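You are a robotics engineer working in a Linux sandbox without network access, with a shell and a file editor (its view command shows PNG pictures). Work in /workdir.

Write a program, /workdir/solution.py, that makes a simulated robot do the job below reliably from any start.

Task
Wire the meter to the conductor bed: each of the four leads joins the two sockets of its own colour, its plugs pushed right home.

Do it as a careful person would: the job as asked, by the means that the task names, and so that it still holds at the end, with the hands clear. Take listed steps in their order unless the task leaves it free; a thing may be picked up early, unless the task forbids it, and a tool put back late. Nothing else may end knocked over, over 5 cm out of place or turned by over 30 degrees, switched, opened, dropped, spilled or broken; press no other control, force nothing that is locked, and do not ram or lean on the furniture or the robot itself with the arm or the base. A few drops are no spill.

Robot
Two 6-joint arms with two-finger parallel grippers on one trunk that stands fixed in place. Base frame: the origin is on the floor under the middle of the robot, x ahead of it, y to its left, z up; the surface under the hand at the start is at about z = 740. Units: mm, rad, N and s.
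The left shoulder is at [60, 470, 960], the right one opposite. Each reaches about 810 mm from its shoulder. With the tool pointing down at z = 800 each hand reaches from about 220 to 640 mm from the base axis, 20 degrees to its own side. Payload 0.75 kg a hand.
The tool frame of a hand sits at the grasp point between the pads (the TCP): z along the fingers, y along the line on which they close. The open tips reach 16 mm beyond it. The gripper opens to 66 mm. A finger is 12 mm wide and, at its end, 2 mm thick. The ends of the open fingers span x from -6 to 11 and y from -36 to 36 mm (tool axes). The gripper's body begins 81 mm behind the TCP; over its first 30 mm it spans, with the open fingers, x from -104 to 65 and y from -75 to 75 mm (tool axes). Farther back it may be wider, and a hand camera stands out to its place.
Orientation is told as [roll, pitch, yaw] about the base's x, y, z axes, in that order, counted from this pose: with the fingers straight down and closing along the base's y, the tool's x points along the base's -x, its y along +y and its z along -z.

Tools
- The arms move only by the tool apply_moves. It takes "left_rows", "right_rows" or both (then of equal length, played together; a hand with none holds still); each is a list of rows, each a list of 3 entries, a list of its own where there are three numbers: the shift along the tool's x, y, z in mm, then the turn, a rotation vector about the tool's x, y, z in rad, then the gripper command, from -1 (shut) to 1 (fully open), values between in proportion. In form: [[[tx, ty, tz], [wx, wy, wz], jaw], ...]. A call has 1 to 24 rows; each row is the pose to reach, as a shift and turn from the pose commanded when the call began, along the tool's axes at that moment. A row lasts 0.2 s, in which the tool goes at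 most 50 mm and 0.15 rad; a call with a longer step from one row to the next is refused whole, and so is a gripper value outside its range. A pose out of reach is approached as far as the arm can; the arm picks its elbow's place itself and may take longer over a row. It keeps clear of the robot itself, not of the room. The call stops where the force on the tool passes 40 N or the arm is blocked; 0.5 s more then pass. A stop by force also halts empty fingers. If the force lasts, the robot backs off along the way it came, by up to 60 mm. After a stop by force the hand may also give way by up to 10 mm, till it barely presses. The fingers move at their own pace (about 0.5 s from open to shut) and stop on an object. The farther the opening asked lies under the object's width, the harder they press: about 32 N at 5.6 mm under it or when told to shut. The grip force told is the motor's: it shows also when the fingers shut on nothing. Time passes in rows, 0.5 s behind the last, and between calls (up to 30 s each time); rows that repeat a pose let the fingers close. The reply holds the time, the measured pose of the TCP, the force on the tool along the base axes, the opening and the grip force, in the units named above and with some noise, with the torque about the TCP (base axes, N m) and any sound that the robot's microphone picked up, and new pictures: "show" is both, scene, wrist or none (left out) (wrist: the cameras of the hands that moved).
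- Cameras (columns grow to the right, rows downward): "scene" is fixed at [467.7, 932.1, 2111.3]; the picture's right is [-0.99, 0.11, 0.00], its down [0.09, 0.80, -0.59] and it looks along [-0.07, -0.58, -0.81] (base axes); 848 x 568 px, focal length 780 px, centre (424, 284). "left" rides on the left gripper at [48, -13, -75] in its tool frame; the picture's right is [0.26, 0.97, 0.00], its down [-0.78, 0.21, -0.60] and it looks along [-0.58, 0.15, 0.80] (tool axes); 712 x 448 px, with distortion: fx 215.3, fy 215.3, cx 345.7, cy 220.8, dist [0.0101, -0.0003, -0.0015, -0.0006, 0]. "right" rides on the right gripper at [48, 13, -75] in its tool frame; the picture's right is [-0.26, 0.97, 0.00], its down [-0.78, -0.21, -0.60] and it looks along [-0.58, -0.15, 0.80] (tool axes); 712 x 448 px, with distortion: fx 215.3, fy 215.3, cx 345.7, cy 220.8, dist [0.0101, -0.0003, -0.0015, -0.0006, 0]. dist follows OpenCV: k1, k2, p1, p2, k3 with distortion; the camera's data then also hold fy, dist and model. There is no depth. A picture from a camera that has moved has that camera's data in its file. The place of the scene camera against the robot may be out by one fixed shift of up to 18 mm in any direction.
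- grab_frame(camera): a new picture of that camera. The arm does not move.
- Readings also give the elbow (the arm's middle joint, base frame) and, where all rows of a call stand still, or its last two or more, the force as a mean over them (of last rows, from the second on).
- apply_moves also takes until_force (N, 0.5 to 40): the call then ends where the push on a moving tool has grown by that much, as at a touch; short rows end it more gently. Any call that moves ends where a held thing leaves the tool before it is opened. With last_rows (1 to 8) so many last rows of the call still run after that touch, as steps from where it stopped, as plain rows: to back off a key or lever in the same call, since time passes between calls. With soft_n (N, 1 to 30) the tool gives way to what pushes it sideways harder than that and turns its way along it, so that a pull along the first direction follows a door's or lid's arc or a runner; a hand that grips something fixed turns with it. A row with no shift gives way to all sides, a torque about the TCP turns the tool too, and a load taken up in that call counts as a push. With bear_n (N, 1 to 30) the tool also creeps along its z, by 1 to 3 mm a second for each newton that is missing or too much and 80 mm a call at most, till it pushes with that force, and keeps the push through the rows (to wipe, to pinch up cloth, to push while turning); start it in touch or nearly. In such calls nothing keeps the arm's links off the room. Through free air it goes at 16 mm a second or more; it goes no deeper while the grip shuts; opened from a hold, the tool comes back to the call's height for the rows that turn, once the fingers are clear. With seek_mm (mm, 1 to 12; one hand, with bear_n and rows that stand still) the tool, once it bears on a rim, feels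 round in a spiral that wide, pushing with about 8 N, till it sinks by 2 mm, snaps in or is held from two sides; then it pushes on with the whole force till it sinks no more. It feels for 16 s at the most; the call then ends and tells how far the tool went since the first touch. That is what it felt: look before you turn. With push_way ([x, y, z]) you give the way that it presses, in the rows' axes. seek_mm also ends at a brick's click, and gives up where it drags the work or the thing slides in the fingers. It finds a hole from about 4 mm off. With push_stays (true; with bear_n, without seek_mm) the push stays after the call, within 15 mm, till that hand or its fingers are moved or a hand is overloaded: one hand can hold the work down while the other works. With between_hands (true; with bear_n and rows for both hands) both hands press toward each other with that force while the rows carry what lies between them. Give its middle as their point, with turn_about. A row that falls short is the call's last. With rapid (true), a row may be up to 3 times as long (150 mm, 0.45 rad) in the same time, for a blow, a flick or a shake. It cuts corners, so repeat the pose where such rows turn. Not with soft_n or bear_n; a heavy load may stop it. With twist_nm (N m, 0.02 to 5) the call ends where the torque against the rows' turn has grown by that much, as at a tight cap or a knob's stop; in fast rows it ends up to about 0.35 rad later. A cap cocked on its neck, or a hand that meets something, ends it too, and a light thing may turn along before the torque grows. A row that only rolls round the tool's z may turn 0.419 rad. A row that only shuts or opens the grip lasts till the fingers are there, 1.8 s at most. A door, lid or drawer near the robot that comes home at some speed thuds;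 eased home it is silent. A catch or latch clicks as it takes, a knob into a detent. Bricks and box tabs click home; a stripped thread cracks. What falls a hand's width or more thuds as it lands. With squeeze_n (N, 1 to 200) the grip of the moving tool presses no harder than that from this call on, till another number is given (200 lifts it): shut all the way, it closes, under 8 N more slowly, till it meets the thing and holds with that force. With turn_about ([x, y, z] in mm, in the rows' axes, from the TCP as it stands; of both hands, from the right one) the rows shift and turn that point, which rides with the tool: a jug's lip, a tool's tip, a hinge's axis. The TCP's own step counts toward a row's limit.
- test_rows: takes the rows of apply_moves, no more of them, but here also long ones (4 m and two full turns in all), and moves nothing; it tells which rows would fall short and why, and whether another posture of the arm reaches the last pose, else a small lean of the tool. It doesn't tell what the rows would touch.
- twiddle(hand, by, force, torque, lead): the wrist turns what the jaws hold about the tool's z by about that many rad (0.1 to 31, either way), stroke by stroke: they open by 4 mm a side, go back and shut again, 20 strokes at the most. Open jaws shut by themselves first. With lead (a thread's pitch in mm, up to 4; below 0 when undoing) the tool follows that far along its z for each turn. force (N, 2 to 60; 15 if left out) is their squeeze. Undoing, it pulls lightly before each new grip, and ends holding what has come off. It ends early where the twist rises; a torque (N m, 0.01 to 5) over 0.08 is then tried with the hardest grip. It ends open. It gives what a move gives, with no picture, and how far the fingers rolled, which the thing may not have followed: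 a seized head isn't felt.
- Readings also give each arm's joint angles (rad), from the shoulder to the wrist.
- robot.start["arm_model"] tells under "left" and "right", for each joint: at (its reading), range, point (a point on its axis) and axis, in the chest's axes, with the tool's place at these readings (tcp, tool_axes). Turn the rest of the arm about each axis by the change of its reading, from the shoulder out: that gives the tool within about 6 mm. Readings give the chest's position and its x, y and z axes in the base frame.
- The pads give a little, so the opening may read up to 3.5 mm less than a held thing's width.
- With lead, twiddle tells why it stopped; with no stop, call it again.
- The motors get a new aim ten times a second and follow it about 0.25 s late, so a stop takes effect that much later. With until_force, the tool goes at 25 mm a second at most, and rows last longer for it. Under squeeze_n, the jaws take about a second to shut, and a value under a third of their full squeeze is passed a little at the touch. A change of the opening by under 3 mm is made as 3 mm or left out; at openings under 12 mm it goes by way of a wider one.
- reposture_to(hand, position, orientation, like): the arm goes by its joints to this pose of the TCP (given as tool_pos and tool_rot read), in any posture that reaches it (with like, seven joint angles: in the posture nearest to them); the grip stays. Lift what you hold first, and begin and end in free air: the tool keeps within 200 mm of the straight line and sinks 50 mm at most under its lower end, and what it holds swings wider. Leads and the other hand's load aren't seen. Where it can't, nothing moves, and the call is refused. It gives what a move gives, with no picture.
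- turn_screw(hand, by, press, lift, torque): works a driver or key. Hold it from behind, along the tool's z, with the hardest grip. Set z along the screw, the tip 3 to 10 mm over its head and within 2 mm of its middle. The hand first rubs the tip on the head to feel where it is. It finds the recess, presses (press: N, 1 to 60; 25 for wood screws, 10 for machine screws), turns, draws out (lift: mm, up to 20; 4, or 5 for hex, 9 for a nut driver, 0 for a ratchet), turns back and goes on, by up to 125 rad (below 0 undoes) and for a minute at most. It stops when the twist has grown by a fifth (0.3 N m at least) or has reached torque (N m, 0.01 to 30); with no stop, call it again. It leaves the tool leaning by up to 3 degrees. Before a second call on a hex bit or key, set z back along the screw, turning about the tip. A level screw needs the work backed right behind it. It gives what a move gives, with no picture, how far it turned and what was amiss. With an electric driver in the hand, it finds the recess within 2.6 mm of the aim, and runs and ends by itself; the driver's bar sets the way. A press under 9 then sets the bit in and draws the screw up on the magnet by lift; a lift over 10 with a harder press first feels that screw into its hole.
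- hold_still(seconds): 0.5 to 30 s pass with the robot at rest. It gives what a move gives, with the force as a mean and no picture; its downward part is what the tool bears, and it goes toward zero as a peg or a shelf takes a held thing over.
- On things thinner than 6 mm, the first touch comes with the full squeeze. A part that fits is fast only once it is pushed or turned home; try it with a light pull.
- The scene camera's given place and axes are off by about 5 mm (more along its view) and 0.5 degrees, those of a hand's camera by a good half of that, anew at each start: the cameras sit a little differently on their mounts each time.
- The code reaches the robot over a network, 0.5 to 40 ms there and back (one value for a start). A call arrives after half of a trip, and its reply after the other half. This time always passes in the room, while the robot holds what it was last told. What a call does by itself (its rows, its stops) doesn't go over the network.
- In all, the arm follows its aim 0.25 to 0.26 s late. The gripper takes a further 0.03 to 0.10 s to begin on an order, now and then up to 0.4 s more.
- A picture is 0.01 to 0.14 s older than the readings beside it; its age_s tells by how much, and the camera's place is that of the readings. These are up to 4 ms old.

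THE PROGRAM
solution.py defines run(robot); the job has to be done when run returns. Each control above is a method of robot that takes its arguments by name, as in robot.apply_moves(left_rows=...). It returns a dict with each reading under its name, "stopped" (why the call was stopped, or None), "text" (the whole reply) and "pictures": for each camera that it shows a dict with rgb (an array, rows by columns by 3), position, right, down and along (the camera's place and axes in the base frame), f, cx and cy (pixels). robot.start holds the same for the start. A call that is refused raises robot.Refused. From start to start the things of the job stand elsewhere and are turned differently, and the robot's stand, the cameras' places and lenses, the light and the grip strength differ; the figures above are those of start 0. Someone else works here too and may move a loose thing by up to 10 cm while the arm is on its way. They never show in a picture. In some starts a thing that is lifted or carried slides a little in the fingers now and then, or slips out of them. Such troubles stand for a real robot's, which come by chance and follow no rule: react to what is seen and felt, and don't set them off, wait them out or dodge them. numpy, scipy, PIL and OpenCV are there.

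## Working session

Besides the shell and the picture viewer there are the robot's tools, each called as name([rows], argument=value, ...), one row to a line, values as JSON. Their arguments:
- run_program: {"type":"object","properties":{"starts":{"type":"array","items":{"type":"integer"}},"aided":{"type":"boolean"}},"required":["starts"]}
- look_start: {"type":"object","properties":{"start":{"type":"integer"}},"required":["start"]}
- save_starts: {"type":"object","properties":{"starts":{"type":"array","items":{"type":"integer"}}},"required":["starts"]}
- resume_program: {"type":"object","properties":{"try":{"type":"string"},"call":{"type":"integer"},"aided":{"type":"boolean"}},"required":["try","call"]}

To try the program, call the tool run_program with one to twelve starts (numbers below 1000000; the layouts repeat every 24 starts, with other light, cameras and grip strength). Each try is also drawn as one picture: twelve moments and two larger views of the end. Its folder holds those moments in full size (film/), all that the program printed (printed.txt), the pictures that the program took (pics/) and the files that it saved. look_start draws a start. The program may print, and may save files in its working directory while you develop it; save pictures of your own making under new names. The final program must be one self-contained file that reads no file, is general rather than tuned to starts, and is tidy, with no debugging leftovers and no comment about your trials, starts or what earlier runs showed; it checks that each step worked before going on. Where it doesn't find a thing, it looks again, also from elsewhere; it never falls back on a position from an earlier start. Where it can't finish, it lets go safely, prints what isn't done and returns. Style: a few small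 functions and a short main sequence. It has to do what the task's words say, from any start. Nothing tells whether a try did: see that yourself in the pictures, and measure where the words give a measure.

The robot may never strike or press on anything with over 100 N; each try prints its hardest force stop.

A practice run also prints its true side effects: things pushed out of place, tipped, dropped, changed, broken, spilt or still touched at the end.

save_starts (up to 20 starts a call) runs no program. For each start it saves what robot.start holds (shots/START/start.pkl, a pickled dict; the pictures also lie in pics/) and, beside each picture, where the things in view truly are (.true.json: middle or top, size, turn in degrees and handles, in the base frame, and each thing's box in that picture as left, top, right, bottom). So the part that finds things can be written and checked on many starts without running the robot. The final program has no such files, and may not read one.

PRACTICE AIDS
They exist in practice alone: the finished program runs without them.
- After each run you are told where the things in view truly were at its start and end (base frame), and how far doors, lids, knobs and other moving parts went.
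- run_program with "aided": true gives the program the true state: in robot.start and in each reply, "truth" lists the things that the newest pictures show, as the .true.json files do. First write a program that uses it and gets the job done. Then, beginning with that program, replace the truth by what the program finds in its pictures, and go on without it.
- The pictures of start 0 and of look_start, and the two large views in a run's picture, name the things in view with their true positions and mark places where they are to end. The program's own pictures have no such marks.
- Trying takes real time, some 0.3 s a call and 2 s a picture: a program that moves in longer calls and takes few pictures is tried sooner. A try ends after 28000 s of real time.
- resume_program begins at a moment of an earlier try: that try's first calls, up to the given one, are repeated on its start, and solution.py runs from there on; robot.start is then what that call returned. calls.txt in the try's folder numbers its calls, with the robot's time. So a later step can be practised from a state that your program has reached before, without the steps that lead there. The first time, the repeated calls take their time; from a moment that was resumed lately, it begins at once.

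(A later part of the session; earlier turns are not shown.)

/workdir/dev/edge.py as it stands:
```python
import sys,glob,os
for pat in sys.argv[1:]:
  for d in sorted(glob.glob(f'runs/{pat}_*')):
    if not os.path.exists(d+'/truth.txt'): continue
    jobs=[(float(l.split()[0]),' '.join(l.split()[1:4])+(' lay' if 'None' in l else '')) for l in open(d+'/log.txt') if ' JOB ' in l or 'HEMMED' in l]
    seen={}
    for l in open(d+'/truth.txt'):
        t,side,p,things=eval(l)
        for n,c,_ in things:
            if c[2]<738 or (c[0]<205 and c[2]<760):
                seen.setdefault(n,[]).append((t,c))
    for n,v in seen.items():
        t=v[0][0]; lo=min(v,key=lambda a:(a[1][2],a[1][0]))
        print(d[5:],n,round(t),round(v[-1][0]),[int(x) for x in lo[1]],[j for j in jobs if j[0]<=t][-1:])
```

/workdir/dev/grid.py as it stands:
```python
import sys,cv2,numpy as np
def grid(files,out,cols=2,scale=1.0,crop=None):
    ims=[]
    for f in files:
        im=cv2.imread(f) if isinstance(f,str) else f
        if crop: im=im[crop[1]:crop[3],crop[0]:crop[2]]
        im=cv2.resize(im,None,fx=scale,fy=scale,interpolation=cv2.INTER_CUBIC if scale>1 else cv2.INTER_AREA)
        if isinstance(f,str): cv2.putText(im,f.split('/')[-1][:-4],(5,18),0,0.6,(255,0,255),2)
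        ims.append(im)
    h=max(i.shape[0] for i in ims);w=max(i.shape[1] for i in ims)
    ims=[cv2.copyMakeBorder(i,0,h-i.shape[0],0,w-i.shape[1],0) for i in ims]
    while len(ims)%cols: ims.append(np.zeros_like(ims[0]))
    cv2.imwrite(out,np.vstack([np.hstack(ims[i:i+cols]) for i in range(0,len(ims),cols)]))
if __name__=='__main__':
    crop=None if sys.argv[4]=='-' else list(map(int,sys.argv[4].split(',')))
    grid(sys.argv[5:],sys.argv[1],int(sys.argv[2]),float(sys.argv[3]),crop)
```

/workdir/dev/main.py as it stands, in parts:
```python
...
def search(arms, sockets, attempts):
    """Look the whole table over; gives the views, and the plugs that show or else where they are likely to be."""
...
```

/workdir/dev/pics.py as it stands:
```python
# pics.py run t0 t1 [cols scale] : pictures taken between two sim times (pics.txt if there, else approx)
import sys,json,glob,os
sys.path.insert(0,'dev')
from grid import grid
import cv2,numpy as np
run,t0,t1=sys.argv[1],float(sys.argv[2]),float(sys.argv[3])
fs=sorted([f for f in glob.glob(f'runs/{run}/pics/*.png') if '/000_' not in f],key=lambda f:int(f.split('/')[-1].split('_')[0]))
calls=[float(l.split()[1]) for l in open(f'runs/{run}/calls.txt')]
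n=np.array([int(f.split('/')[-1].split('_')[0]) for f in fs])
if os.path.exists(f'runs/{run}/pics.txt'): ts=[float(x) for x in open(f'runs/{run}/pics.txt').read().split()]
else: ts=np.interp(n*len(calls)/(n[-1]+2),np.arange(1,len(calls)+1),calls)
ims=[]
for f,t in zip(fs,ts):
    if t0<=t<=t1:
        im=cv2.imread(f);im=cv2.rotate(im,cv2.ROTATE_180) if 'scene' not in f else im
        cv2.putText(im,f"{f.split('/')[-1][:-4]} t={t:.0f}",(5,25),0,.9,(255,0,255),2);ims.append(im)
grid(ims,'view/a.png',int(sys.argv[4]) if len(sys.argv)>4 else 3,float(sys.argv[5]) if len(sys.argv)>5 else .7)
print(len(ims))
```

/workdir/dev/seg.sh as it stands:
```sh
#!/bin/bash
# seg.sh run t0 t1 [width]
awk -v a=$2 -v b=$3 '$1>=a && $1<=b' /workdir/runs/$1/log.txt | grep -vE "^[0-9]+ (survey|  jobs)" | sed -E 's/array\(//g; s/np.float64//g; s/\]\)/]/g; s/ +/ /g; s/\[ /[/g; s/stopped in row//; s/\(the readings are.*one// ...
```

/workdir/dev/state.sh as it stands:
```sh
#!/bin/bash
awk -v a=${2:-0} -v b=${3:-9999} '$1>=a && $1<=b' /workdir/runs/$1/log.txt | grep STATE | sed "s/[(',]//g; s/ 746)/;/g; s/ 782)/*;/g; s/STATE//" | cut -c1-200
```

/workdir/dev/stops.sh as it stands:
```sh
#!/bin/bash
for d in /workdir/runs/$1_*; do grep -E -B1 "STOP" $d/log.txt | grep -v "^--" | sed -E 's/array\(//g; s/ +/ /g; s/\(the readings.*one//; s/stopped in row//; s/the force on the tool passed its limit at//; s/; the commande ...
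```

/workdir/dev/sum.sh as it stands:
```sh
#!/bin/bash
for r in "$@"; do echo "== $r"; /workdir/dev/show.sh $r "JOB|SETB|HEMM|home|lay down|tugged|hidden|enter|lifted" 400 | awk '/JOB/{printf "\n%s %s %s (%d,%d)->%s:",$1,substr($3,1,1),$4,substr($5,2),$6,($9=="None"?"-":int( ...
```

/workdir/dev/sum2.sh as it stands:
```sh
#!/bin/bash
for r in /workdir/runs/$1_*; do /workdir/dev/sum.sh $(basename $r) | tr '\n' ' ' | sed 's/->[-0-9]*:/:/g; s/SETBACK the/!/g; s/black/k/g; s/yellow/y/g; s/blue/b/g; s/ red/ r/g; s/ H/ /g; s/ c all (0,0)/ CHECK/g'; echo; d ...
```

```bash
cd /workdir; sed -n 930,1366p dev/main.py
```

```text
        for depth in np.arange(depth, 11, 3):
            arm.go(p - depth * UP, R, 5)
            short = arm.p[2] - p[2] + depth
            log("  down", depth, arm.p - p, arm.reply[arm.side + "_force"])  #DBG
            if short > 1.3:
                break
        if short > 4:
            depth -= short - 3
            arm.go(p - depth * UP, R, 5)
        arm.grip(jaw, gentle)
    log("  shut", arm.p - p, arm.width, arm.reply[arm.side + "_grasp_force"])  #DBG


def pick_up(arm, plug, sockets, choosy):
    """Take a plug from the table; gives its pose in tool axes."""
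    arm.jaw = OPEN
    plug = hover_over(arm, plug, sockets)
    cost, lean, roll = plan_grip(arm, plug, sockets)
    log("  grip", cost, np.degrees([lean, roll]), "room", round(clearance(*grip_pose(plug, lean, roll), sockets)), plug.crowded)  #DBG
    if cost == np.inf or clearance(*grip_pose(plug, lean, roll), sockets) < TIGHT or choosy and plug.crowded > 0.7:
        raise Hemmed(plug)
    plug = come_down(arm, plug, lean, roll, lying_plugs)
    p, R = grip_pose(plug, lean, roll)
    pinch(arm, p, R)
    if not 8 < arm.width < THICK:
        raise Hemmed(plug)
    arm.go(*roomy(arm, arm.p + 9 * UP - 22 * plug.way, R, sockets, 55), 8)
    view = arm.look(*roomy(arm, np.r_[arm.p[:2], TABLE + 80], R, sockets, 95))
    held = held_plug(view, plug.colour)
    log("  held", getattr(view, "held", None), arm.width, held and overlaid(view, Thing(held.colour, arm.p + arm.R @ held.at, arm.R @ held.way)))  #DBG
    if held and overlaid(view, Thing(held.colour, arm.p + arm.R @ held.at, arm.R @ held.way)) > 0.08:
        arm.go(p + 10 * UP - 10 * plug.way, R, 10)
        raise Hemmed(plug)
    return held


def detour(piece, plug):
    """How far a piece of cord is from lying just behind a plug, with a toll on the bends that would join them."""
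    chord = (plug.at - 15 * plug.way - piece.at + BEHIND * piece.way)[:2] + 1e-6
    bends = np.arccos(np.clip([unit(chord) @ plug.way[:2], abs(unit(chord) @ piece.way[:2])], -1, 1))
    return abs(np.linalg.norm(chord) - 53) + 1.5 * np.linalg.norm(chord) * bends @ bends


def choose_piece(arm, plug, sockets):
    """Look for the cord behind a plug; gives the piece of it that is best to grip, with the lean for that."""
    behind, options = plug.at - 68 * plug.way, []
    for height in (170, 135, 220):
        p = np.r_[max(behind[0], 270), behind[1], TABLE + height]
        view = arm.overlook(*roomy(arm, p, hand_axes(0), sockets, 80))
        pieces = free_pieces(view, plug.colour, sockets, before_panels(p, sockets, 80), 190)
        costs = [detour(piece, plug) + 200 * piece.crowded + 70 * len(tried(piece, arm.tugs)) for piece in pieces]
        for k in np.argsort(costs)[:40]:
            cost, lean, _ = plan_grip(arm, pieces[k], sockets, 0)
            if cost < np.inf and clearance(*grip_pose(pieces[k], lean, 0), sockets) > TIGHT:
                options.append((costs[k] + cost + 15 * (pieces[k].way @ plug.way < 0), pieces[k], lean))
        log("  piece", len(pieces), [(round(o[0]), o[1].at, o[1].way, o[1].dbg, o[2]) for o in sorted(options, key=lambda o: o[0])[:1]])  #DBG
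        if any(cost < 150 for cost, *_ in options):
            break
    if not options:
        raise Setback("no piece of the cord can be gripped")
    return min(options, key=lambda option: option[0])[1:]


def tug(arm, plug, sockets, spot):
    """Take a loose lead by its cord, behind a plug that cannot be gripped, and draw the plug out to a clear spot."""
    piece, lean = choose_piece(arm, plug, sockets)
    arm.tugs.append((arm, piece))
    p, R = grip_pose(piece, lean, 0)
    arm.jaw = OPEN
    arm.go(*roomy(arm, p + 70 * UP, R, sockets, 55))
    piece = come_down(arm, piece, lean, 0, cord_pieces)
    p, R = grip_pose(piece, lean, 0)
    pinch(arm, p, R, gentle=True)
    if not 0.8 < arm.width < THICK:
        raise Setback("the fingers missed the cord")
    length = np.linalg.norm(plug.at - p) + 160 * (plug.score == 0)
    away = piece.way * np.sign(piece.way @ (p - plug.at))
    above = np.r_[spot[:2] + min(length, 60) * away[:2], TABLE + np.clip(length, 90, 220)]
    above[0] = max(above[0], PLATE_X + 160)  # nearer to the table's edge, the lead might slide off
    end = np.r_[above[0], above[1] + 0.7 * arm.sign * max(0, length - 80), p[2] + 8]
    log("  tug", plug.at, p, length, above, end)  #DBG
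    for place in (p + 20 * away + 65 * UP, above, end):
        arm.go(*roomy(arm, place, R, sockets, 70), 15)
    log("  tugged", arm.width, truth(arm, plug.colour, arm.p))  #DBG
    let_go(arm)


def let_go(arm):
    arm.grip(OPEN)
    arm.go(arm.p + 60 * UP, arm.R, 12)


def lean_of(held):
    return np.arctan2(held.way[2], -held.way[0])


def sits_well(arm, held):
    """Whether the plug alone is in the fingers, straight and with enough of it standing out."""
    if held is None or not arm.holds() or arm.width > THICK:
        return False
    ahead = (held.at - GRIP) @ held.way
    low = (held.at - GRIP - ahead * held.way)[2]
    return 9.5 < ahead < 26 and low < 3.5 and -0.17 < lean_of(held) - LEAN < 0.25


def lay_down(arm, held, spot):
    """Lay the plug on the table, its pin towards the panels."""
    lean = np.clip(lean_of(held), -0.3, 0.7) if held else LEAN
    R = hand_axes(0, lean, plan_roll(arm, spot, heading(0))[1] / 2)
    corners = both_sides(FINGER[:3] + [0, BARREL, 0])
    if held:
        corners = np.r_[corners, [held.at + back * held.way - R.T @ UP * BARREL for back in (0, -30)]]
    p = np.r_[spot[:2], TABLE + 1 - (corners @ R.T)[:, 2].min()]
    arm.go(p + 55 * UP, R)
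    with suppress(Setback):
        arm.go(p, R, 10)
    let_go(arm)


def aligned(arm, held, socket):
    """The tool's axes that put the held plug in line with a socket; a little nose up, as the push tips it down."""
    return hand_axes(angles(socket.way)[0], lean_of(held) + 0.035, plan_roll(arm, socket.at, socket.way)[1])


def pin_at(held, socket, R, gap, side=0.0, high=0.0):
    """The tool's place with the pin's tip this far in front of a socket."""
    tip = socket.at - gap * socket.way + side * np.cross(UP, socket.way) + high * UP
    return tip - R @ (held.at + PIN * held.way)


def tip_of(arm, held, socket):
    """Where the pin's tip is against the socket's mouth: how deep, how far aside and how high."""
    offset = arm.p + arm.R @ (held.at + PIN * held.way) - socket.at
    return np.array([socket.way, np.cross(UP, socket.way), UP]) @ offset


def sight(arm, held, socket, gap, sides, doubt):
    """Measure a socket from in front of it, between the fingers; gives the view that showed it."""
    R = aligned(arm, held, socket)
    for side in sides:
        view = arm.look(pin_at(held, socket, R, gap, -arm.sign * side), R, 10)
        spots = socket.at + lattice([0], around(0.7 * gap, 1.5), around(0.7 * gap, 1.5))
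        ring = next(find_rings(view, socket.colour, spots, socket.way, doubt), None)
        log("  sight", gap, side, "ring", ring and ring.at, ring and ring.way - socket.way, getattr(view, "ring", None), "tip-ring", ring and view.p + view.R @ (held.at + PIN * held.way) - ring.at, turn_of(arm.skew), truth(arm, held.colour, socket.at))  #DBG
        if ring:
            socket.at = arm.trim(ring, socket.way)
            return view
    raise Setback("the socket does not show between the fingers")


def likeliest(misses):
    """Where to try the pin next. Meeting the panel late or early tells of an error along the line of sight."""
    places = lattice(around(6, 0.5), around(8, 0.5))
    depth = np.mean([1.2] + [miss[0] for miss in misses])
    chance = np.exp(-(((places - [0, 0.2 - 0.55 * depth]) / [2.5, 3]) ** 2).sum(1))
    for miss in misses:
        chance *= 1 - 0.9 * np.exp(-(np.linalg.norm(places - miss[1:], axis=1) / 1.8) ** 4)
    return places[chance.argmax()]


def hop(arm, held, socket, gaps):
    """Go from one gap to the next above the socket's level, over any cord that runs across in front of it."""
    for gap in gaps:
        R = aligned(arm, held, socket)
        arm.go(pin_at(held, socket, R, gap, high=20), R, 8)


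def enter(arm, held, socket, from_above):
    """Line the pin up and try it under a light push, till it slides in; gives the tool's level for that."""
    misses = []
    for _ in range(8):
        view = sight(arm, held, socket, 45, (0, 14, 24, -14), 0.1)
        held = held_plug(view, held.colour)
        log("  held", getattr(view, "held", None), arm.width)  #DBG
        if not sits_well(arm, held):
            raise Setback("the plug has shifted in the fingers")
        hop(arm, held, socket, (45, 20) if from_above else ())
        with suppress(Setback):
            sight(arm, held, socket, 20, (0, 5, 9), 0.005)
        hop(arm, held, socket, (20, 6) if from_above else ())
        R, place = aligned(arm, held, socket), likeliest(misses)
        for gap, step in ((6, 5), (-1, 3)):
            arm.go(pin_at(held, socket, R, gap, *place), R, step)
        level, tips = arm.p[2], []
        e0 = tip_of(arm, held, socket)  #DBG
        for force in (6, 14, 18):
            arm.press(socket.way, force, level)
            tips.append(tip_of(arm, held, socket))
        if 1.5 < tips[-1][0] - tips[0][0] < 4:
            arm.press(socket.way, 18, level, 4)
            tips.append(tip_of(arm, held, socket))
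        log("  enter", place, e0, *tips, arm.reply[arm.side + "_force"], truth(arm, held.colour, socket.at))  #DBG
        if tips[-1][0] > min(9, tips[0][0] + 4):
            return level
        misses.append(tips[0])
        arm.relax()
        arm.go(arm.p - 20 * socket.way, R, 6)
    raise Setback("the pin does not find the socket")


def press_home(arm, socket, level):
    """Push till the plug snaps in, let go and look at it."""
    for force in [22] if socket.home else (22, 25, 28):
        if arm.snapped:
            break
        arm.press(socket.way, force, level, 6)
        log("  press", force, *arm.dbg, arm.p, arm.reply[arm.side + "_force"], arm.reply.get("heard"), truth(arm, socket.colour, socket.at))  #DBG
    if arm.snapped:
        arm.press(socket.way, 16, arm.p[2])
    arm.relax()
    socket.home |= arm.snapped
    socket.snapped |= arm.snapped
    arm.grip(OPEN)
    log("  home", arm.snapped, truth(arm, socket.colour, socket.at))  #DBG
    arm.go(arm.p - 40 * arm.R[:, 2], arm.R, 8)
    if inspect(arm, socket) and socket.gap is not None:
        socket.home = socket.gap < (5 if socket.home else 2)


def take_hold(arm, socket):
    """Grip a plug that is in its socket; gives its pose in tool axes."""
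    held = Thing(socket.colour, GRIP + BEHIND * pin_way(LEAN), pin_way(LEAN))
    R = aligned(arm, held, socket)
    p = pin_at(held, socket, R, max(socket.gap, 2) - PIN, high=-1)
    arm.jaw, arm.snapped = OPEN, False
    arm.go(p - 30 * R[:, 2], R)
    arm.go(p, R, 6)
    arm.grip(0)
    if not arm.holds():
        socket.home = False
        raise Setback("the fingers missed the plug")
    return held


def plug_in(arm, held, socket, spare=2):
    """Carry a plug to its socket, tipping off any cord that hangs on its pin. One that will not go home starts anew."""
    side = arm.sign * max(arm.sign * socket.at[1], 60)
    arm.go(np.array([socket.at[0] - 185, side, TABLE + LOOP_HEIGHT]), hand_axes(0, -0.5))
    R = aligned(arm, held, socket)
    arm.go(pin_at(held, socket, R, 60, high=25), R)
    arm.snapped = False
    level = enter(arm, held, socket, from_above=spare == 1)
    socket.gap = 5.0
    press_home(arm, socket, level)
    arm = handiest((arm, arm.other), socket)
    if stands_out(socket):
        secure(arm, socket)
    if stands_out(socket) and spare:
        plug_in(arm, unplug(arm, socket), socket, spare - 1)


def secure(arm, socket):
    """Look at a socket again and press its plug with a fresh grip: once, and further while it seems to stand out."""
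    inspect(arm, socket)
    for tries in range(3):
        if socket.gap is not None and not (tries and socket.home):
            socket.home &= socket.gap < 5
            take_hold(arm, socket)
            press_home(arm, socket, arm.p[2])
    socket.home |= socket.snapped and socket.gap < 6


def unplug(arm, socket):
    """Work a plug out of its socket; gives its pose in tool axes."""
    if not inspect(arm, socket) or socket.gap is None:
        raise Setback("the plug does not show in its socket")
    held = take_hold(arm, socket)
    socket.home, start = False, arm.p
    for force in range(14, 27, 2):
        arm.press(-socket.way, force, start[2], 6)
        log("  pull", force, *arm.dbg, arm.p - start, arm.width, arm.reply[arm.side + "_force"])  #DBG
        if (start - arm.p) @ socket.way > PIN and arm.holds():
            arm.go(start - 50 * socket.way, aligned(arm, held, socket), 8)
            socket.gap, socket.snapped = None, False
            return held
    arm.relax()
    arm.grip(OPEN)
    raise Setback("the plug does not come out")


def lift_free(arm, socket):
    """Unplug a lead and lift it till it hangs free, let its other plug down on the open table and plug in again."""
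    held = unplug(arm, socket)
    front, side = socket.at[0] - 165, arm.sign * socket.at[1]
    for x, y, z, lean in ((front + 20, side, 200, 0.6), (front, 220, HANG + 170, 1.5),
                          (front, 50 if side > 150 else side + 150, HANG, 1.4), (270, side, 300, 0.7)):
        arm.go(np.array([x, arm.sign * y, TABLE + z]), hand_axes(0, lean), 16)
        arm.send([arm.aim], "scene"); log("  lifted", arm.p, arm.width, arm.reply[arm.side + "_force"], [np.int32(t["centre"]).tolist() for t in arm.reply.get("truth", []) if t["name"].startswith(socket.colour) and "plug" in t["name"]])  #DBG
    plug_in(arm, held, socket)


def back_away(arm, sockets, spot):
    """Draw back from the panels, lay down whatever is held and lift the open hand."""
    arm.relax()
    if not arm.holds():
        arm.grip(OPEN)
    if arm.p[2] > TABLE + 35:
        arm.go(*roomy(arm, arm.p, arm.R, sockets, 75), 8)
    arm.go(np.r_[arm.p[:2] - 40 * arm.R[:2, 2], max(arm.p[2], TABLE + 80)], arm.R, 12)
    if arm.holds():
        lay_down(arm, None, spot)


def recover(arm, sockets, spot):
    """Free the hand after a setback. Where a cord holds it back, it puts its plug down right there."""
    for _ in range(3):
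        with suppress(Setback):
            back_away(arm, sockets, spot)
            return
        with suppress(Setback):
            if arm.holds():
                arm.go(np.r_[arm.p[:2], TABLE + 25], arm.R, 8)
        with suppress(Setback):
            arm.grip(OPEN)


@contextmanager
def recovery(arms, sockets, spot=(350.0, 0.0, TABLE)):
    try:
        yield
    except Setback:
        log("SETBACK", __import__("sys").exc_info()[1])  #DBG
        recover(max(arms, key=lambda arm: arm.busy), sockets, np.array(spot))


# ---------------------------------------------------------------- the job

def free_plug(arm, plug, sockets, spot):
    """Bring a plug that cannot be gripped out into the open, by the lead's other plug or else by its cord."""
    filled = started(plug, sockets)
    if filled:
        lift_free(handiest((arm, arm.other), filled), filled)
    else:
        tug(arm if arm.sign * (plug.at - 68 * plug.way)[1] > -25 else arm.other, plug, sockets, spot)


def move_plug(arm, plug, socket, sockets, spot, tries):
    """Put a plug into its socket, or else bring it where it is better to get at."""
    try:
        if started(plug, sockets) and plug.colour not in DBG.setdefault("forced", []) and FORCE: DBG["forced"].append(plug.colour); raise Hemmed(plug)  #DBG
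        if plug.score == 0 or tries == 2:
            raise Hemmed(plug)
        held = pick_up(arm, plug, sockets, choosy=tries == 0)
    except Hemmed as hemmed:
        log("HEMMED")  #DBG
        if arm.p[2] < TABLE + 50:
            let_go(arm)
        if tries or plug.score == 0 or started(plug, sockets):
            free_plug(arm, hemmed.args[0], sockets, spot)
        return
    if socket and sits_well(arm, held):
        plug_in(arm, held, socket)
    else:
        log("  lay down", spot)  #DBG
        lay_down(arm, held, spot)


def search(arms, sockets, attempts):
    """Look the whole table over; gives the views, and the plugs that show or else where they are likely to be."""
    views = {arm: survey(arm, sockets, wide=True) for arm in arms}
    plugs = {arm: loose_plugs(views[arm], sockets) for arm in arms}
    if not choose_job(arms, sum(plugs.values(), []), sockets, attempts):
        hidden = [hidden_plug(sum(views.values(), []), colour, sockets) for colour in unfinished(sockets)]
        plugs[arms[0]] += [plug for plug in hidden if plug]
    return views, plugs


def fill_sockets(arms, sockets):
    """Bring plug after plug to its socket, looking the table over again after each."""
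    views = {arm: survey(arm, sockets) for arm in arms}
    plugs, attempts = {arm: loose_plugs(views[arm], sockets) for arm in arms}, []
    for _ in range(24):
        if DBG["arm"].reply["time"] > LIMIT: return  #DBG
        job = choose_job(arms, sum(plugs.values(), []), sockets, attempts)
        if job is None and unfinished(sockets):
            views, plugs = search(arms, sockets, attempts)
            job = choose_job(arms, sum(plugs.values(), []), sockets, attempts)
        if job is None:
            return
        arm, plug, socket = job
        log("JOB", arm.side, plug.colour, plug.at, "->", socket and socket.at)  #DBG
        seen, side = sum(views.values(), []), arm.sign * np.clip(arm.sign * plug.at[1], 70, 250)
        spot = clear_spot(seen, sockets, plug.at, (side - 80, side + 80) if socket else (-30, 30))
        with recovery(arms, sockets, clear_spot(seen, sockets, plug.at, (plug.at[1] - 50, plug.at[1] + 50))):
            move_plug(arm, plug, socket, sockets, spot, len(tried(plug, attempts)))
        if socket is None or socket.gap is None:
            attempts.append((arm, plug))
        arm = arm if arm.busy else arm.other
        views[arm] = survey(arm, sockets)
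        arm.send([arm.aim], "scene"); log("STATE", [(t["name"][:3], *np.int32(t["centre"]).tolist()) for t in arm.reply.get("truth", []) if "plug" in t["name"]])  #DBG
        plugs[arm] = loose_plugs(views[arm], sockets)
        plugs[arm.other] = [other for other in plugs[arm.other] if other.colour != plug.colour]


def redo_sockets(arms, sockets):
    """Take out the plugs that would not go home, and put them in afresh."""
    for socket in filter(stands_out, sockets):
        log("JOB", "redo", socket.colour, socket.at, "->", None)  #DBG
        arm = handiest(arms, socket)
        with recovery(arms, sockets):
            plug_in(arm, unplug(arm, socket), socket, spare=1)


def check_sockets(arms, sockets):
    """Go over all the plugs again, since a dragged cord may have drawn one out a little."""
    log("JOB", "check", "all", [0, 0], "->", None)  #DBG
    for socket in sorted(sockets, key=lambda socket: socket.at[1]):
        with recovery(arms, sockets):
            secure(handiest(arms, socket), socket)


def report(sockets):
    for colour in COLOURS:
        count = sum(socket.home for socket in sockets if socket.colour == colour)
        if count < 2:
            print(f"Not done: the {colour} lead has only {count} of its 2 plugs pushed home.")


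def run(robot):
    arms = left, right = Arm(robot, "left"), Arm(robot, "right")
    left.other, right.other = right, left
    for arm in arms:
        arm.find_fingers()
        log(arm.side, arm.offset)  #DBG
    with suppress(Setback):
        right.park()
    sockets = find_sockets(arms)
    for _ in range(4):
        if DBG["arm"].reply["time"] > LIMIT: break  #DBG
        if not all(socket.home for socket in sockets):
            redo_sockets(arms, sockets)
            fill_sockets(arms, sockets)
            check_sockets(arms, sockets)
    for arm in arms:
        with suppress(Setback):
            arm.park()
    report(sockets)
```

```bash
cd /workdir; dev/sum2.sh 049; dev/stops.sh 049; python3 dev/edge.py 049
```

```text
== 049_start107  55 l r (269,70): e T 117 l r (317,43): e T 179 r k (454,-136): lay 223 r k (291,-91): e e T 298 r y (402,-49): e T 355 l y (359,-17): ! plug has shifted in the fingers; 398 l y (385,35): e T 454 r k (514,-229): e e T 522 l b (471,59): lay 553 r b (416,-9): e e T 648 l b (589,71): EM^^^^ e T 740 r b (348,-198): e F T 805 CHECK: F F F F F F F F F F 
== 049_start108  54 l r (269,137): e T 114 r b (324,-14): e T 172 l r (319,161): e T 228 r b (430,-39): e T 282 r k (479,53): lay 319 r k (434,40): e T 379 r y (267,-114): e T 434 r k (292,8): e e F T 527 l y (410,-20): EM^^^^ e T 621 l y (355,149): e T 666 CHECK: F F F F F F F F 
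== 049_start109  55 r k (439,-96): e T 112 l b (441,115): e T 182 r b (429,102): e T 240 l r (337,32): e T 294 l r (337,2): e T 345 r k (359,-70): ! plug is not where it was seen; 368 r y (316,-106): e T 417 l y (332,-113): e T 473 r k (358,-70): e T 519 CHECK: F F F F F F F F 
== 049_start110  97 l r (288,55): e T 160 l r (341,126): e T 212 r k (329,-38): e T 270 r k (399,-47): e T 331 r b (488,-72): lay 368 r b (443,-65): e T 423 r y (459,-278): e T 479 r b (318,-217): e T 533 r y (333,-290): lay 572 l y (325,18): e T 620 CHECK: F F F F F F F F 
== 049_start111  56 r k (490,-41): ! plug has shifted in the fingers; 108 r k (419,-40): e T 168 r k (337,10): e T 228 l b (502,189): e T 291 l r (344,58): e F T 369 l r (378,109): e T 430 r y (350,-137): e F F T 546 r y (443,-211): lay 577 l y (299,-61): e T 632 l b (369,302): lay 668 r b (378,31): e e F T 749 CHECK: F F F F F F F F 
== 049_start112  55 l r (263,106): e T 129 l b (441,71): e T 189 l y (243,11): e T 243 l y (398,85): e T 292 l r (320,97): e T 354 l b (528,135): EM^^^^ e T 438 r b (339,-200): e F T 513 r k (463,-171): lay 559 r k (382,-118): e F T 634 r k (315,-232): e e F 692 CHECK: T F F F F F F F 
== 049_start113  55 r k (420,-127): e T F F 158 r k (425,-151): e F T 234 l r (341,179): e T 288 l b (398,83): e T 348 r b (397,46): e T 404 l r (400,188): e T 459 r y (249,-20): e T 547 l y (200,57): lay 584 l y (311,127): e T 625 CHECK: F F F F F F F F 
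== 049_start114  54 l r (250,11): e T 117 r y (439,-20): e T 183 l y (394,44): e T 240 r k (269,22): e T 295 r k (454,-160): e e T 362 l b (456,80): lay 402 l b (347,-26): e T 456 r b (401,31): EM^^^^ e F T 566 r b (370,-166): e T 618 l r (295,93): e T 664 CHECK: F F F F F F F F 
== 049_start115  54 l r (267,123): e e T 130 l y (242,40): e T 187 r k (435,-45): lay 232 r k (400,-73): e T 288 r k (368,6): e T 340 l y (439,104): e T 390 l b (290,194): e T 440 l b (425,55): EM^^^^ e T 516 l r (340,161): e T 569 l b (315,244): lay 596 r b (334,-30): e T 643 CHECK: F F F F F F F F 
== 049_start116  56 r y (259,-205): e T 120 l r (272,152): e T 179 r k (424,-141): e T 237 r k (478,-176): e T 291 l b (427,58): e e T 359 l r (328,160): e T 409 l b (460,186): lay 436 r y (340,-258): EM^^^^ e T 524 l y (306,198): e T 571 r b (363,56): e T 621 CHECK: F F F F F F F F 
== 049_start117  55 l r (251,65): e T 116 r y (297,-244): e F T 214 l b (418,117): e T 264 r b (471,35): EM^^^^ e T 348 l r (322,26): ! plug is not where it was seen; 377 r b (400,-155): ! plug has shifted in the fingers; 421 r b (355,-262): e T 473 r y (518,-328): EM^^^^ e T 564 l y (324,199): e T 618 l r (306,-108): e T 673 r k (456,-58): e T 731 r k (374,-43): EM^^^^ e T 820 r k (376,-100): e T 870 CHECK: F F F F F F F F 
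== 049_start118  54 r y (291,-204): e T 114 l r (298,51): e T 175 l r (464,23): e T 226 r k (473,-97): e T 292 r k (382,-112): e T 352 r y (417,-205): lay 379 r y (375,-142): lay 407 l y (399,-119): e T 467 l b (472,79): lay 502 r b (400,-43): e T 584 r b (416,51): lay 632 r b (385,-33): lay 662 r b (395,-115): e T 701 CHECK: F F F F F F F 836 l r (496,-25): EM^^^^ e T 918 l r (358,83): e T 961 CHECK: F F F F F F F F 
107 921 inspect right yellow [523.75 -22.96 783.93] seated [522.81 -22.17 784.41 0.02 0. 2.53 1. 0. | 930 STOP  17 (right hand):  40 N  [501.4 -23.8 791.3]
111 474 STOP  10 (right hand):  40 N  [500.4 17.8 788. ] | 477 STOP  9 (right hand):  40 N  [500.9 17.8 787.8]
112 726 inspect right black [522.08 -72.76 785.6 ] seated [519.16 -71.78 783.66 0.01 0. 0.76 0.98 0 | 732 STOP  5 (right hand):  40 N  [498.5 -72.9 792.9]
114 433 enter [ 0. -0.5] [ 0.44 0.18 -1.48] [ 4.79 1.85 -1.03] [ 7.43 1.93 -1.27] [13.3 2.35 -0.03] | 435 STOP  5 (left hand):  40 N  [499. -18.4 794.9]
114 530 STOP  6 (right hand):  40 N  [493.5 -24.4 793.9] | 532 STOP  9 (right hand):  40 N  [493.9 -24.3 794.2]
116 72 down 2.5 [ 1.63 -0.1 0.05] [-5.9, -8.8, 14.3] | 73 STOP  1 (right hand):  45 N  [ 255. -215.2 755.7]
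116 669 inspect right blue [522.94 -26.86 790.14] seated [522.58 -20.71 789.37 0.01 0. 1.66 0.98 0. | 675 STOP  5 (right hand): the held thing left the tool [513.8 -26.6 807. ]
117 157 enter [ 0. -0.5] [ 0.37 -0.23 -0.49] [ 1.56 0.36 -0.63] [ 3.2 1.03 -0.95] [7.74 0.41 0.74]  | 158 STOP  5 (right hand):  40 N  [498.6 16.3 786.7]
117 163 STOP  4 (right hand):  40 N  [499.4 16.6 786.6] | 165 STOP  5 (right hand):  40 N  [499.4 16.6 786.8]
117 170 STOP  4 (right hand):  40 N  [500. 17.1 787. ] | 172 STOP  8 (right hand):  40 N  [500.2 17.2 786.9]
118 602 lay down [350. -20. 746.2] | 611 STOP  7 (right hand):  40 N  [386.1 -63.7 879.7]
118 611 STOP  7 (right hand):  40 N  [386.1 -63.7 879.7] | 613 STOP  3 (right hand):  48 N  [379.8 -66.6 871.1]
118 614 jobs [] | 614 STOP  2 (right hand):  40 N  [377.4 -68.2 866.5]
118 614 STOP  2 (right hand):  40 N  [377.4 -68.2 866.5] | 616 STOP  3 (right hand):  40 N  [377.4 -66.9 867.6]
118 616 STOP  3 (right hand):  40 N  [377.4 -66.9 867.6] | 617 STOP  2 (right hand):  40 N  [376.3 -66.8 869.5]
118 617 STOP  2 (right hand):  40 N  [376.3 -66.8 869.5] | 618 STOP  2 (right hand):  40 N  [375.3 -65.8 868.3]
118 618 STOP  2 (right hand):  40 N  [375.3 -65.8 868.3] | 619 STOP  2 (right hand):  40 N  [374.6 -66.2 868.3]
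118 619 STOP  2 (right hand):  40 N  [374.6 -66.2 868.3] | 620 STOP  3 (right hand):  40 N  [372.1 -74.8 866.8]
049_start113 yel 490 565 [200, 53, 746] [(459.0, 'JOB right yellow')]
```

```bash
cd /workdir; dev/seg.sh 049_start118 560 860 230; dev/state.sh 049_start118 340 1000
```

```text
584 JOB right blue [416.34 51.62 746.2 ] -> [523.46 -275.56 785.94]
590 again 60 [([400.09, 58.74, 748.04], -36, [0.77, 0.9 , 0.5 , 1.01])] ([396.0, 58.0, 746.0], 90, 163.0)
590 grip 20.0 [22. 20.] room 63 0.5
592 again 24 [([402.69, 57.48, 744.9 ], -37, [0.7 , 0.92, 0.5 , 0.94])] ([396.0, 58.0, 746.0], 90, 163.0)
594 down -1.60 [2.36 4.14 10.47] [-8.1, -17.4, 8.9]
598 down -7.46 [0.96 1.04 8.97] [-6.9, -18.2, 9.0]
599 shut [0.86 1.24 8.87] 11.5 33.5
602 held None 2.0 None
602 lay down [350. -20. 746.2]
611 STOP  7 (right hand): the force on the tool passed its limit at 40 N  [386.1 -63.7 879.7]
613 STOP  3 (right hand): the force on the tool passed its limit at 48 N  [379.8 -66.6 871.1]
614 STATE [('blu', 381, -22, 746), ('blu', 517, -75, 782), ('red', 515, 23, 784), ('red', 516, 278, 782), ('bla', 516, -125, 782), ('bla', 517, -380, 782), ('yel', 517, -25, 782), ('yel', 517, 180, 782)]
614 STOP  2 (right hand): the force on the tool passed its limit at 40 N  [377.4 -68.2 866.5]
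616 STOP  3 (right hand): the force on the tool passed its limit at 40 N  [377.4 -66.9 867.6]
617 STOP  2 (right hand): the force on the tool passed its limit at 40 N  [376.3 -66.8 869.5]
618 STOP  2 (right hand): the force on the tool passed its limit at 40 N  [375.3 -65.8 868.3]
619 STOP  2 (right hand): the force on the tool passed its limit at 40 N  [374.6 -66.2 868.3]
620 STOP  3 (right hand): the force on the tool passed its limit at 40 N  [372.1 -74.8 866.8]
632 JOB right blue [385.35 -33.55 746.2 ] -> [523.46 -275.56 785.94]
638 again 60 [([379.1 , -26.87, 746.06], -102, [1. , 0.92, 0. , 1.21])] ([380.0, -23.0, 746.0], 90, 156.0)
638 grip 28.0 [8. 0.] room 27 0.0
640 again 24 [([378.06, -25.6 , 746.9 ], -102, [1. , 0.93, 0. , 1.18])] ([380.0, -23.0, 746.0], 90, 156.0)
642 down 2.5 [1.97 2.59 0.62] [0.2, -0.4, 3.1]
643 shut [1.57 2.09 -0.88] 11.5 33.1
646 held [18.55 -0.25 1.64 -0.2 -0.02 1. 0.83] 11.5 0.0
646 lay down [360. -90. 746.2]
662 STATE [('blu', 384, -113, 746), ('blu', 517, -75, 782), ('red', 476, 26, 746), ('red', 516, 280, 782), ('bla', 516, -125, 782), ('bla', 517, -380, 782), ('yel', 517, -25, 782), ('yel', 517, 180, 782)]
662 JOB right blue [395.42 -115.64 746.2 ] -> [523.46 -275.56 785.94]
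665 again 60 [([388.59, -110.64, 748.89], -33, [1. , 1. , 0. , 1.35])] ([384.0, -113.0, 746.0], 90, -122.0)
665 grip 0.0 [22. 0.] room 55 0.0
667 again 24 [([386.12, -109.21, 749.44], -33, [0.96, 1. , 0. , 1.27])] ([384.0, -113.0, 746.0], 90, -122.0)
669 down 2.5 [-0.14 -1.26 -1.87] [-3.6, -5.3, 8.0]
670 down 5.5 [0.26 -0.76 -1.97] [-3.0, -2.6, 14.4]
671 shut [0.86 1.54 -2.07] 11.5 33.0
674 held [17.64 -0.44 -1.02 -0.03 -0.02 0.93 0.84] 11.5 0.0
681 sight 45 0 ring [519.54 -273.69 785.57] [-0. 0. 0.] [1. 0.67 -0.04] tip-ring [-40.07 -1.79 0.73] [0. 0. 0.02] ([459.0, -280.0, 784.0], 90, -125.0)
681 held [17.4 -0.06 -0.17 -0.02 -0.02 0.96 0.84] 11.5
682 sight 20 0 ring [521.13 -273.68 784.41] [0. -0. 0.] [0.94 0.66 -0. ] tip-ring [-21.35 -0.96 2.05] [0. -0. 0.02] ([479.0, -280.0, 784.0], 91, 95.0)
690 enter [0. -0.5] [0.68 0.57 -0.37] [3.68 -0.82 0.12] [6.2 -1.1 0.1] [10.51 -1.5 0.63] [-16.8, -4.6, -1.3] ([511.0, -281.0, 782.0], 90, 93.0)
694 press 22 1 1.0 [500.1 -273.6 795.6] [-14.8, 0.6, -1.0] snap ([517.0, -281.0, 782.0], 90, 90.0)
697 home True ([517.0, -280.0, 782.0], 90, 89.0)
700 inspect right blue [521.12 -273.68 784.39] seated [520.13 -274.45 785.58 0.01 -0. 2.32 0.96 0.99 0. ] ring None ([517.0, -280.0, 782.0], 90, 89.0)
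701 STATE [('blu', 517, -280, 782), ('blu', 517, -75, 782), ('red', 473, -17, 747), ('red', 516, 280, 782), ('bla', 516, -125, 782), ('bla', 517, -380, 782), ('yel', 517, -25, 782), ('yel', 517, 180, 782)]
701 JOB check all [0, 0] -> None
703 inspect right black [524.87 -374.32 786.12] seated [520.62 -374.16 784.53 -0. 0.01 2.63 0.9 0.82 0. ] ring None ([517.0, -380.0, 782.0], 90, 90.0)
711 press 22 1 0.0 [501.9 -370.1 793.9] [-25.0, -2.9, 3.5] None ([517.0, -380.0, 782.0], 90, 90.0)
713 home False ([517.0, -380.0, 782.0], 90, 91.0)
716 inspect right black [523.25 -373.85 784.54] seated [521.53 -373.85 784.78 0. 0.01 1.57 0.96 0.85 0. ] ring None ([517.0, -380.0, 782.0], 90, 91.0)
718 inspect right blue [522.45 -274.59 785.57] seated [520.86 -274.45 785.52 0.01 0. 1.53 0.96 1. 0. ] ring None ([517.0, -280.0, 782.0], 90, 89.0)
726 press 22 1 0.0 [500.6 -272.6 794.3] [-25.3, -3.6, 2.7] None ([517.0, -280.0, 782.0], 90, 88.0)
729 home False ([517.0, -280.0, 782.0], 90, 89.0)
732 inspect right blue [522.38 -274.82 785.52] seated [521.08 -274.67 785.45 -0.01 0.01 1.02 0.98 1. 0. ] ring None ([517.0, -280.0, 782.0], 90, 89.0)
734 inspect right black [520.65 -119.67 785.6 ] seated [517.11 -119.81 785.61 -0.01 -0. 3.72 0.88 0.86 0. ] ring None ([516.0, -125.0, 782.0], 90, 89.0)
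743 press 22 1 0.0 [497.7 -119.6 794.5] [-25.6, -4.3, 5.5] None ([517.0, -125.0, 782.0], 90, 83.0)
745 home False ([517.0, -125.0, 782.0], 90, 84.0)
748 inspect right black [520.83 -119.32 785.6 ] seated [516.85 -119.44 785.99 0. 0. 3.77 0.84 0.85 0. ] ring None ([517.0, -125.0, 782.0], 90, 84.0)
750 inspect right blue [522.55 -70.12 785.61] seated [519.43 -69.73 785.77 0. -0. 2.02 0.96 0.99 0. ] ring None ([517.0, -75.0, 782.0], 90, -90.0)
758 press 22 1 0.0 [499.4 -69.9 795.6] [-25.3, -6.6, 3.4] None ([517.0, -75.0, 782.0], 91, -91.0)
760 home False ([517.0, -75.0, 782.0], 91, -91.0)
764 inspect right blue [521.46 -69.73 785.76] seated [519.35 -69.54 785.8 -0. 0. 2.26 0.98 0.99 0. ] ring None ([517.0, -75.0, 782.0], 91, -91.0)
765 inspect right yellow [522.3 -20.33 786.46] seated [519.48 -20.19 785.24 0. 0.01 1.83 0.98 0.97 0. ] ring None ([517.0, -25.0, 782.0], 90, -92.0)
774 press 22 1 0.0 [498.4 -21.4 794.1] [-17.2, 2.9, 5.3] None ([517.0, -25.0, 782.0], 90, -94.0)
776 home False ([517.0, -25.0, 782.0], 91, -94.0)
779 inspect right yellow [521.3 -20.13 785.26] seated [519.25 -19.98 785.37 -0. 0. 2.38 0.96 0.96 0. ] ring None ([517.0, -25.0, 782.0], 91, -94.0)
788 inspect left red [519.55 13.99 788.5 ] seated [536.49 9.85 806.4 0.04 -0. 7. 0.14 0.52] ring ([520.52, 14.55, 787.83], [1. , 0.02, 0.01], [1. , 1. , 0.01]) ([475.0, -19.0, 746.0], 90, 81.0)
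791 inspect left yellow [522.46 168.48 787.1 ] seated [520.24 167.25 786.36 -0.01 0.01 1.32 1. 0.96 0. ] ring None ([517.0, 180.0, 782.0], 90, -95.0)
800 press 22 1 0.0 [499.6 168. 794.4] [-20.4, 1.1, 5.5] None ([517.0, 180.0, 782.0], 91, 158.0)
802 home False ([517.0, 180.0, 782.0], 90, 151.0)
805 inspect left yellow [521.58 167.69 786.37] seated [520.48 167.88 786.48 0.01 0.01 1.43 0.98 0.97 0. ] ring None ([517.0, 180.0, 782.0], 90, 151.0)
807 inspect left red [521.52 269.61 788.92] seated [518.09 266.44 787.92 -0.01 -0. 2.53 0.96 1. 0. ] ring None ([516.0, 280.0, 782.0], 90, 93.0)
816 press 22 1 0.0 [499.7 265.1 797.1] [-19.5, 1.1, 4.4] None ([517.0, 280.0, 782.0], 90, 92.0)
818 home False ([517.0, 280.0, 782.0], 90, 91.0)
820 inspect left red [520.69 267.33 787.91] seated [519.6 267. 788.1 0. -0. 0.95 0.98 1. 0. ] ring None ([517.0, 280.0, 782.0], 90, 91.0)
836 JOB left red [496.97 -25.47 746.2 ] -> [520. 13.67 787.1 ]
844 again 60 [([480.48, -30.96, 750.09], -7, [1. , 0.96, 0.5 , 1.37])] ([475.0, -19.0, 746.0], 90, 81.0)
844 grip 44.78 [22. -10.] room 3 0.5
844 HEMMED
848 inspect left red [520.55 266.95 788.1 ] seated [518.93 266.73 787.76 0. -0.01 1.74 0.96 1. 0. ] ring None ([517.0, 280.0, 782.0], 90, 91.0)
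856 pull 14 1 0.0 [-6.5 -0.3 0.3] 12.0 [4.6, 2.9, 0.1]
860 pull 16 1 0.3 [-23.8 -12.5 -3.7] 12.0 [2.7, -1.6, -0.3]
352  [blu 416 107; blu 470 85; red 517 25*; red 517 280*; bla 517 -125*; bla 517 -380*; yel 517 -25*; yel 388 -211;]
379  [blu 416 107; blu 470 85; red 517 25*; red 517 280*; bla 516 -125*; bla 517 -380*; yel 517 -25*; yel 367 -137;]
407  [blu 416 107; blu 470 85; red 517 25*; red 517 280*; bla 516 -125*; bla 517 -380*; yel 517 -25*; yel 390 -115;]
467  [blu 416 107; blu 470 85; red 517 25*; red 517 280*; bla 516 -125*; bla 517 -380*; yel 517 -25*; yel 517 180*;]
502  [blu 392 62; blu 380 -32 747) red 517 25*; red 517 280*; bla 516 -125*; bla 517 -380*; yel 517 -25*; yel 517 180*;]
556  [blu 396 58; blu 517 -75*; red 517 25*; red 517 280*; bla 516 -125*; bla 517 -380*; yel 517 -25*; yel 517 180*;]
614  [blu 381 -22; blu 517 -75*; red 515 23 784) red 516 278*; bla 516 -125*; bla 517 -380*; yel 517 -25*; yel 517 180*;]
662  [blu 384 -113; blu 517 -75*; red 476 26; red 516 280*; bla 516 -125*; bla 517 -380*; yel 517 -25*; yel 517 180*;]
701  [blu 517 -280*; blu 517 -75*; red 473 -17 747) red 516 280*; bla 516 -125*; bla 517 -380*; yel 517 -25*; yel 517 180*;]
918  [blu 517 -280*; blu 517 -75*; red 339 90 747) red 517 280*; bla 517 -125*; bla 517 -380*; yel 517 -25*; yel 517 180*;]
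961  [blu 517 -280*; blu 517 -75*; red 517 25*; red 517 280*; bla 517 -125*; bla 517 -380*; yel 517 -25*; yel 517 179*;]
```

```bash
cd /workdir; python3 dev/pics.py 049_start118 589 634 3 0.6; ls -la view/a.png
```

```text
8
-rw-r--r-- 1 agent agent 1360929 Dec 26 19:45 view/a.png
```

View /workdir/view/a.png

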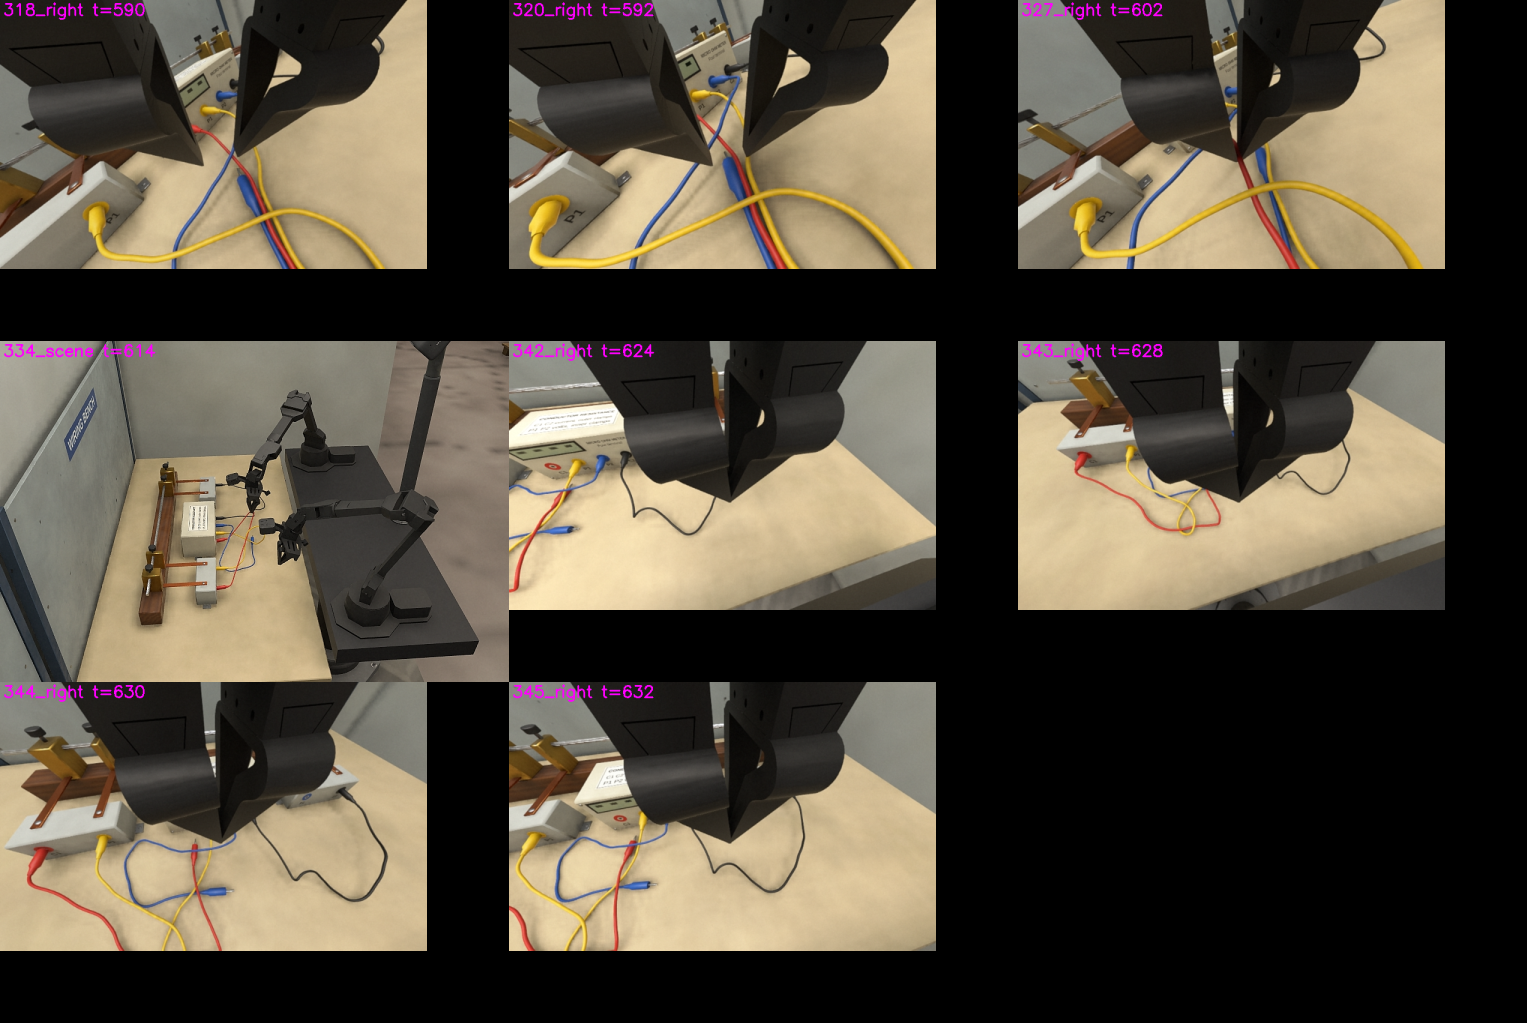

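```bash
cd /workdir; for f in runs/0[34]*/log.txt; do grep -E "STOP.*force" $f | python3 -c "
import sys,re
out=[]
for l in sys.stdin:
    m=re.search(r'\[([^\]]*)\]\s*$',l)
    if m:
        p=[float(x) for x in m.group(1).split()]
        if p[2]>812 or (p[2]>770 and p[0]<425): out.append(l.split()[0]+':'+str([round(x) for x in p]))
if out: print('$f'.split('/')[1], ' '.join(out[:8]))
"; done; ls runs | wc -l; grep -c "held None" runs/04*/log.txt | grep -v ":0"; grep -h "held None" runs/04*/log.txt | head -30
```

```text
048_start98 359:[389, 145, 863]
049_start118 611:[386, -64, 880] 613:[380, -67, 871] 614:[377, -68, 866] 616:[377, -67, 868] 617:[376, -67, 870] 618:[375, -66, 868] 619:[375, -66, 868] 620:[372, -75, 867]
191
runs/049_start118/log.txt:1
602   held None 2.0 None
```

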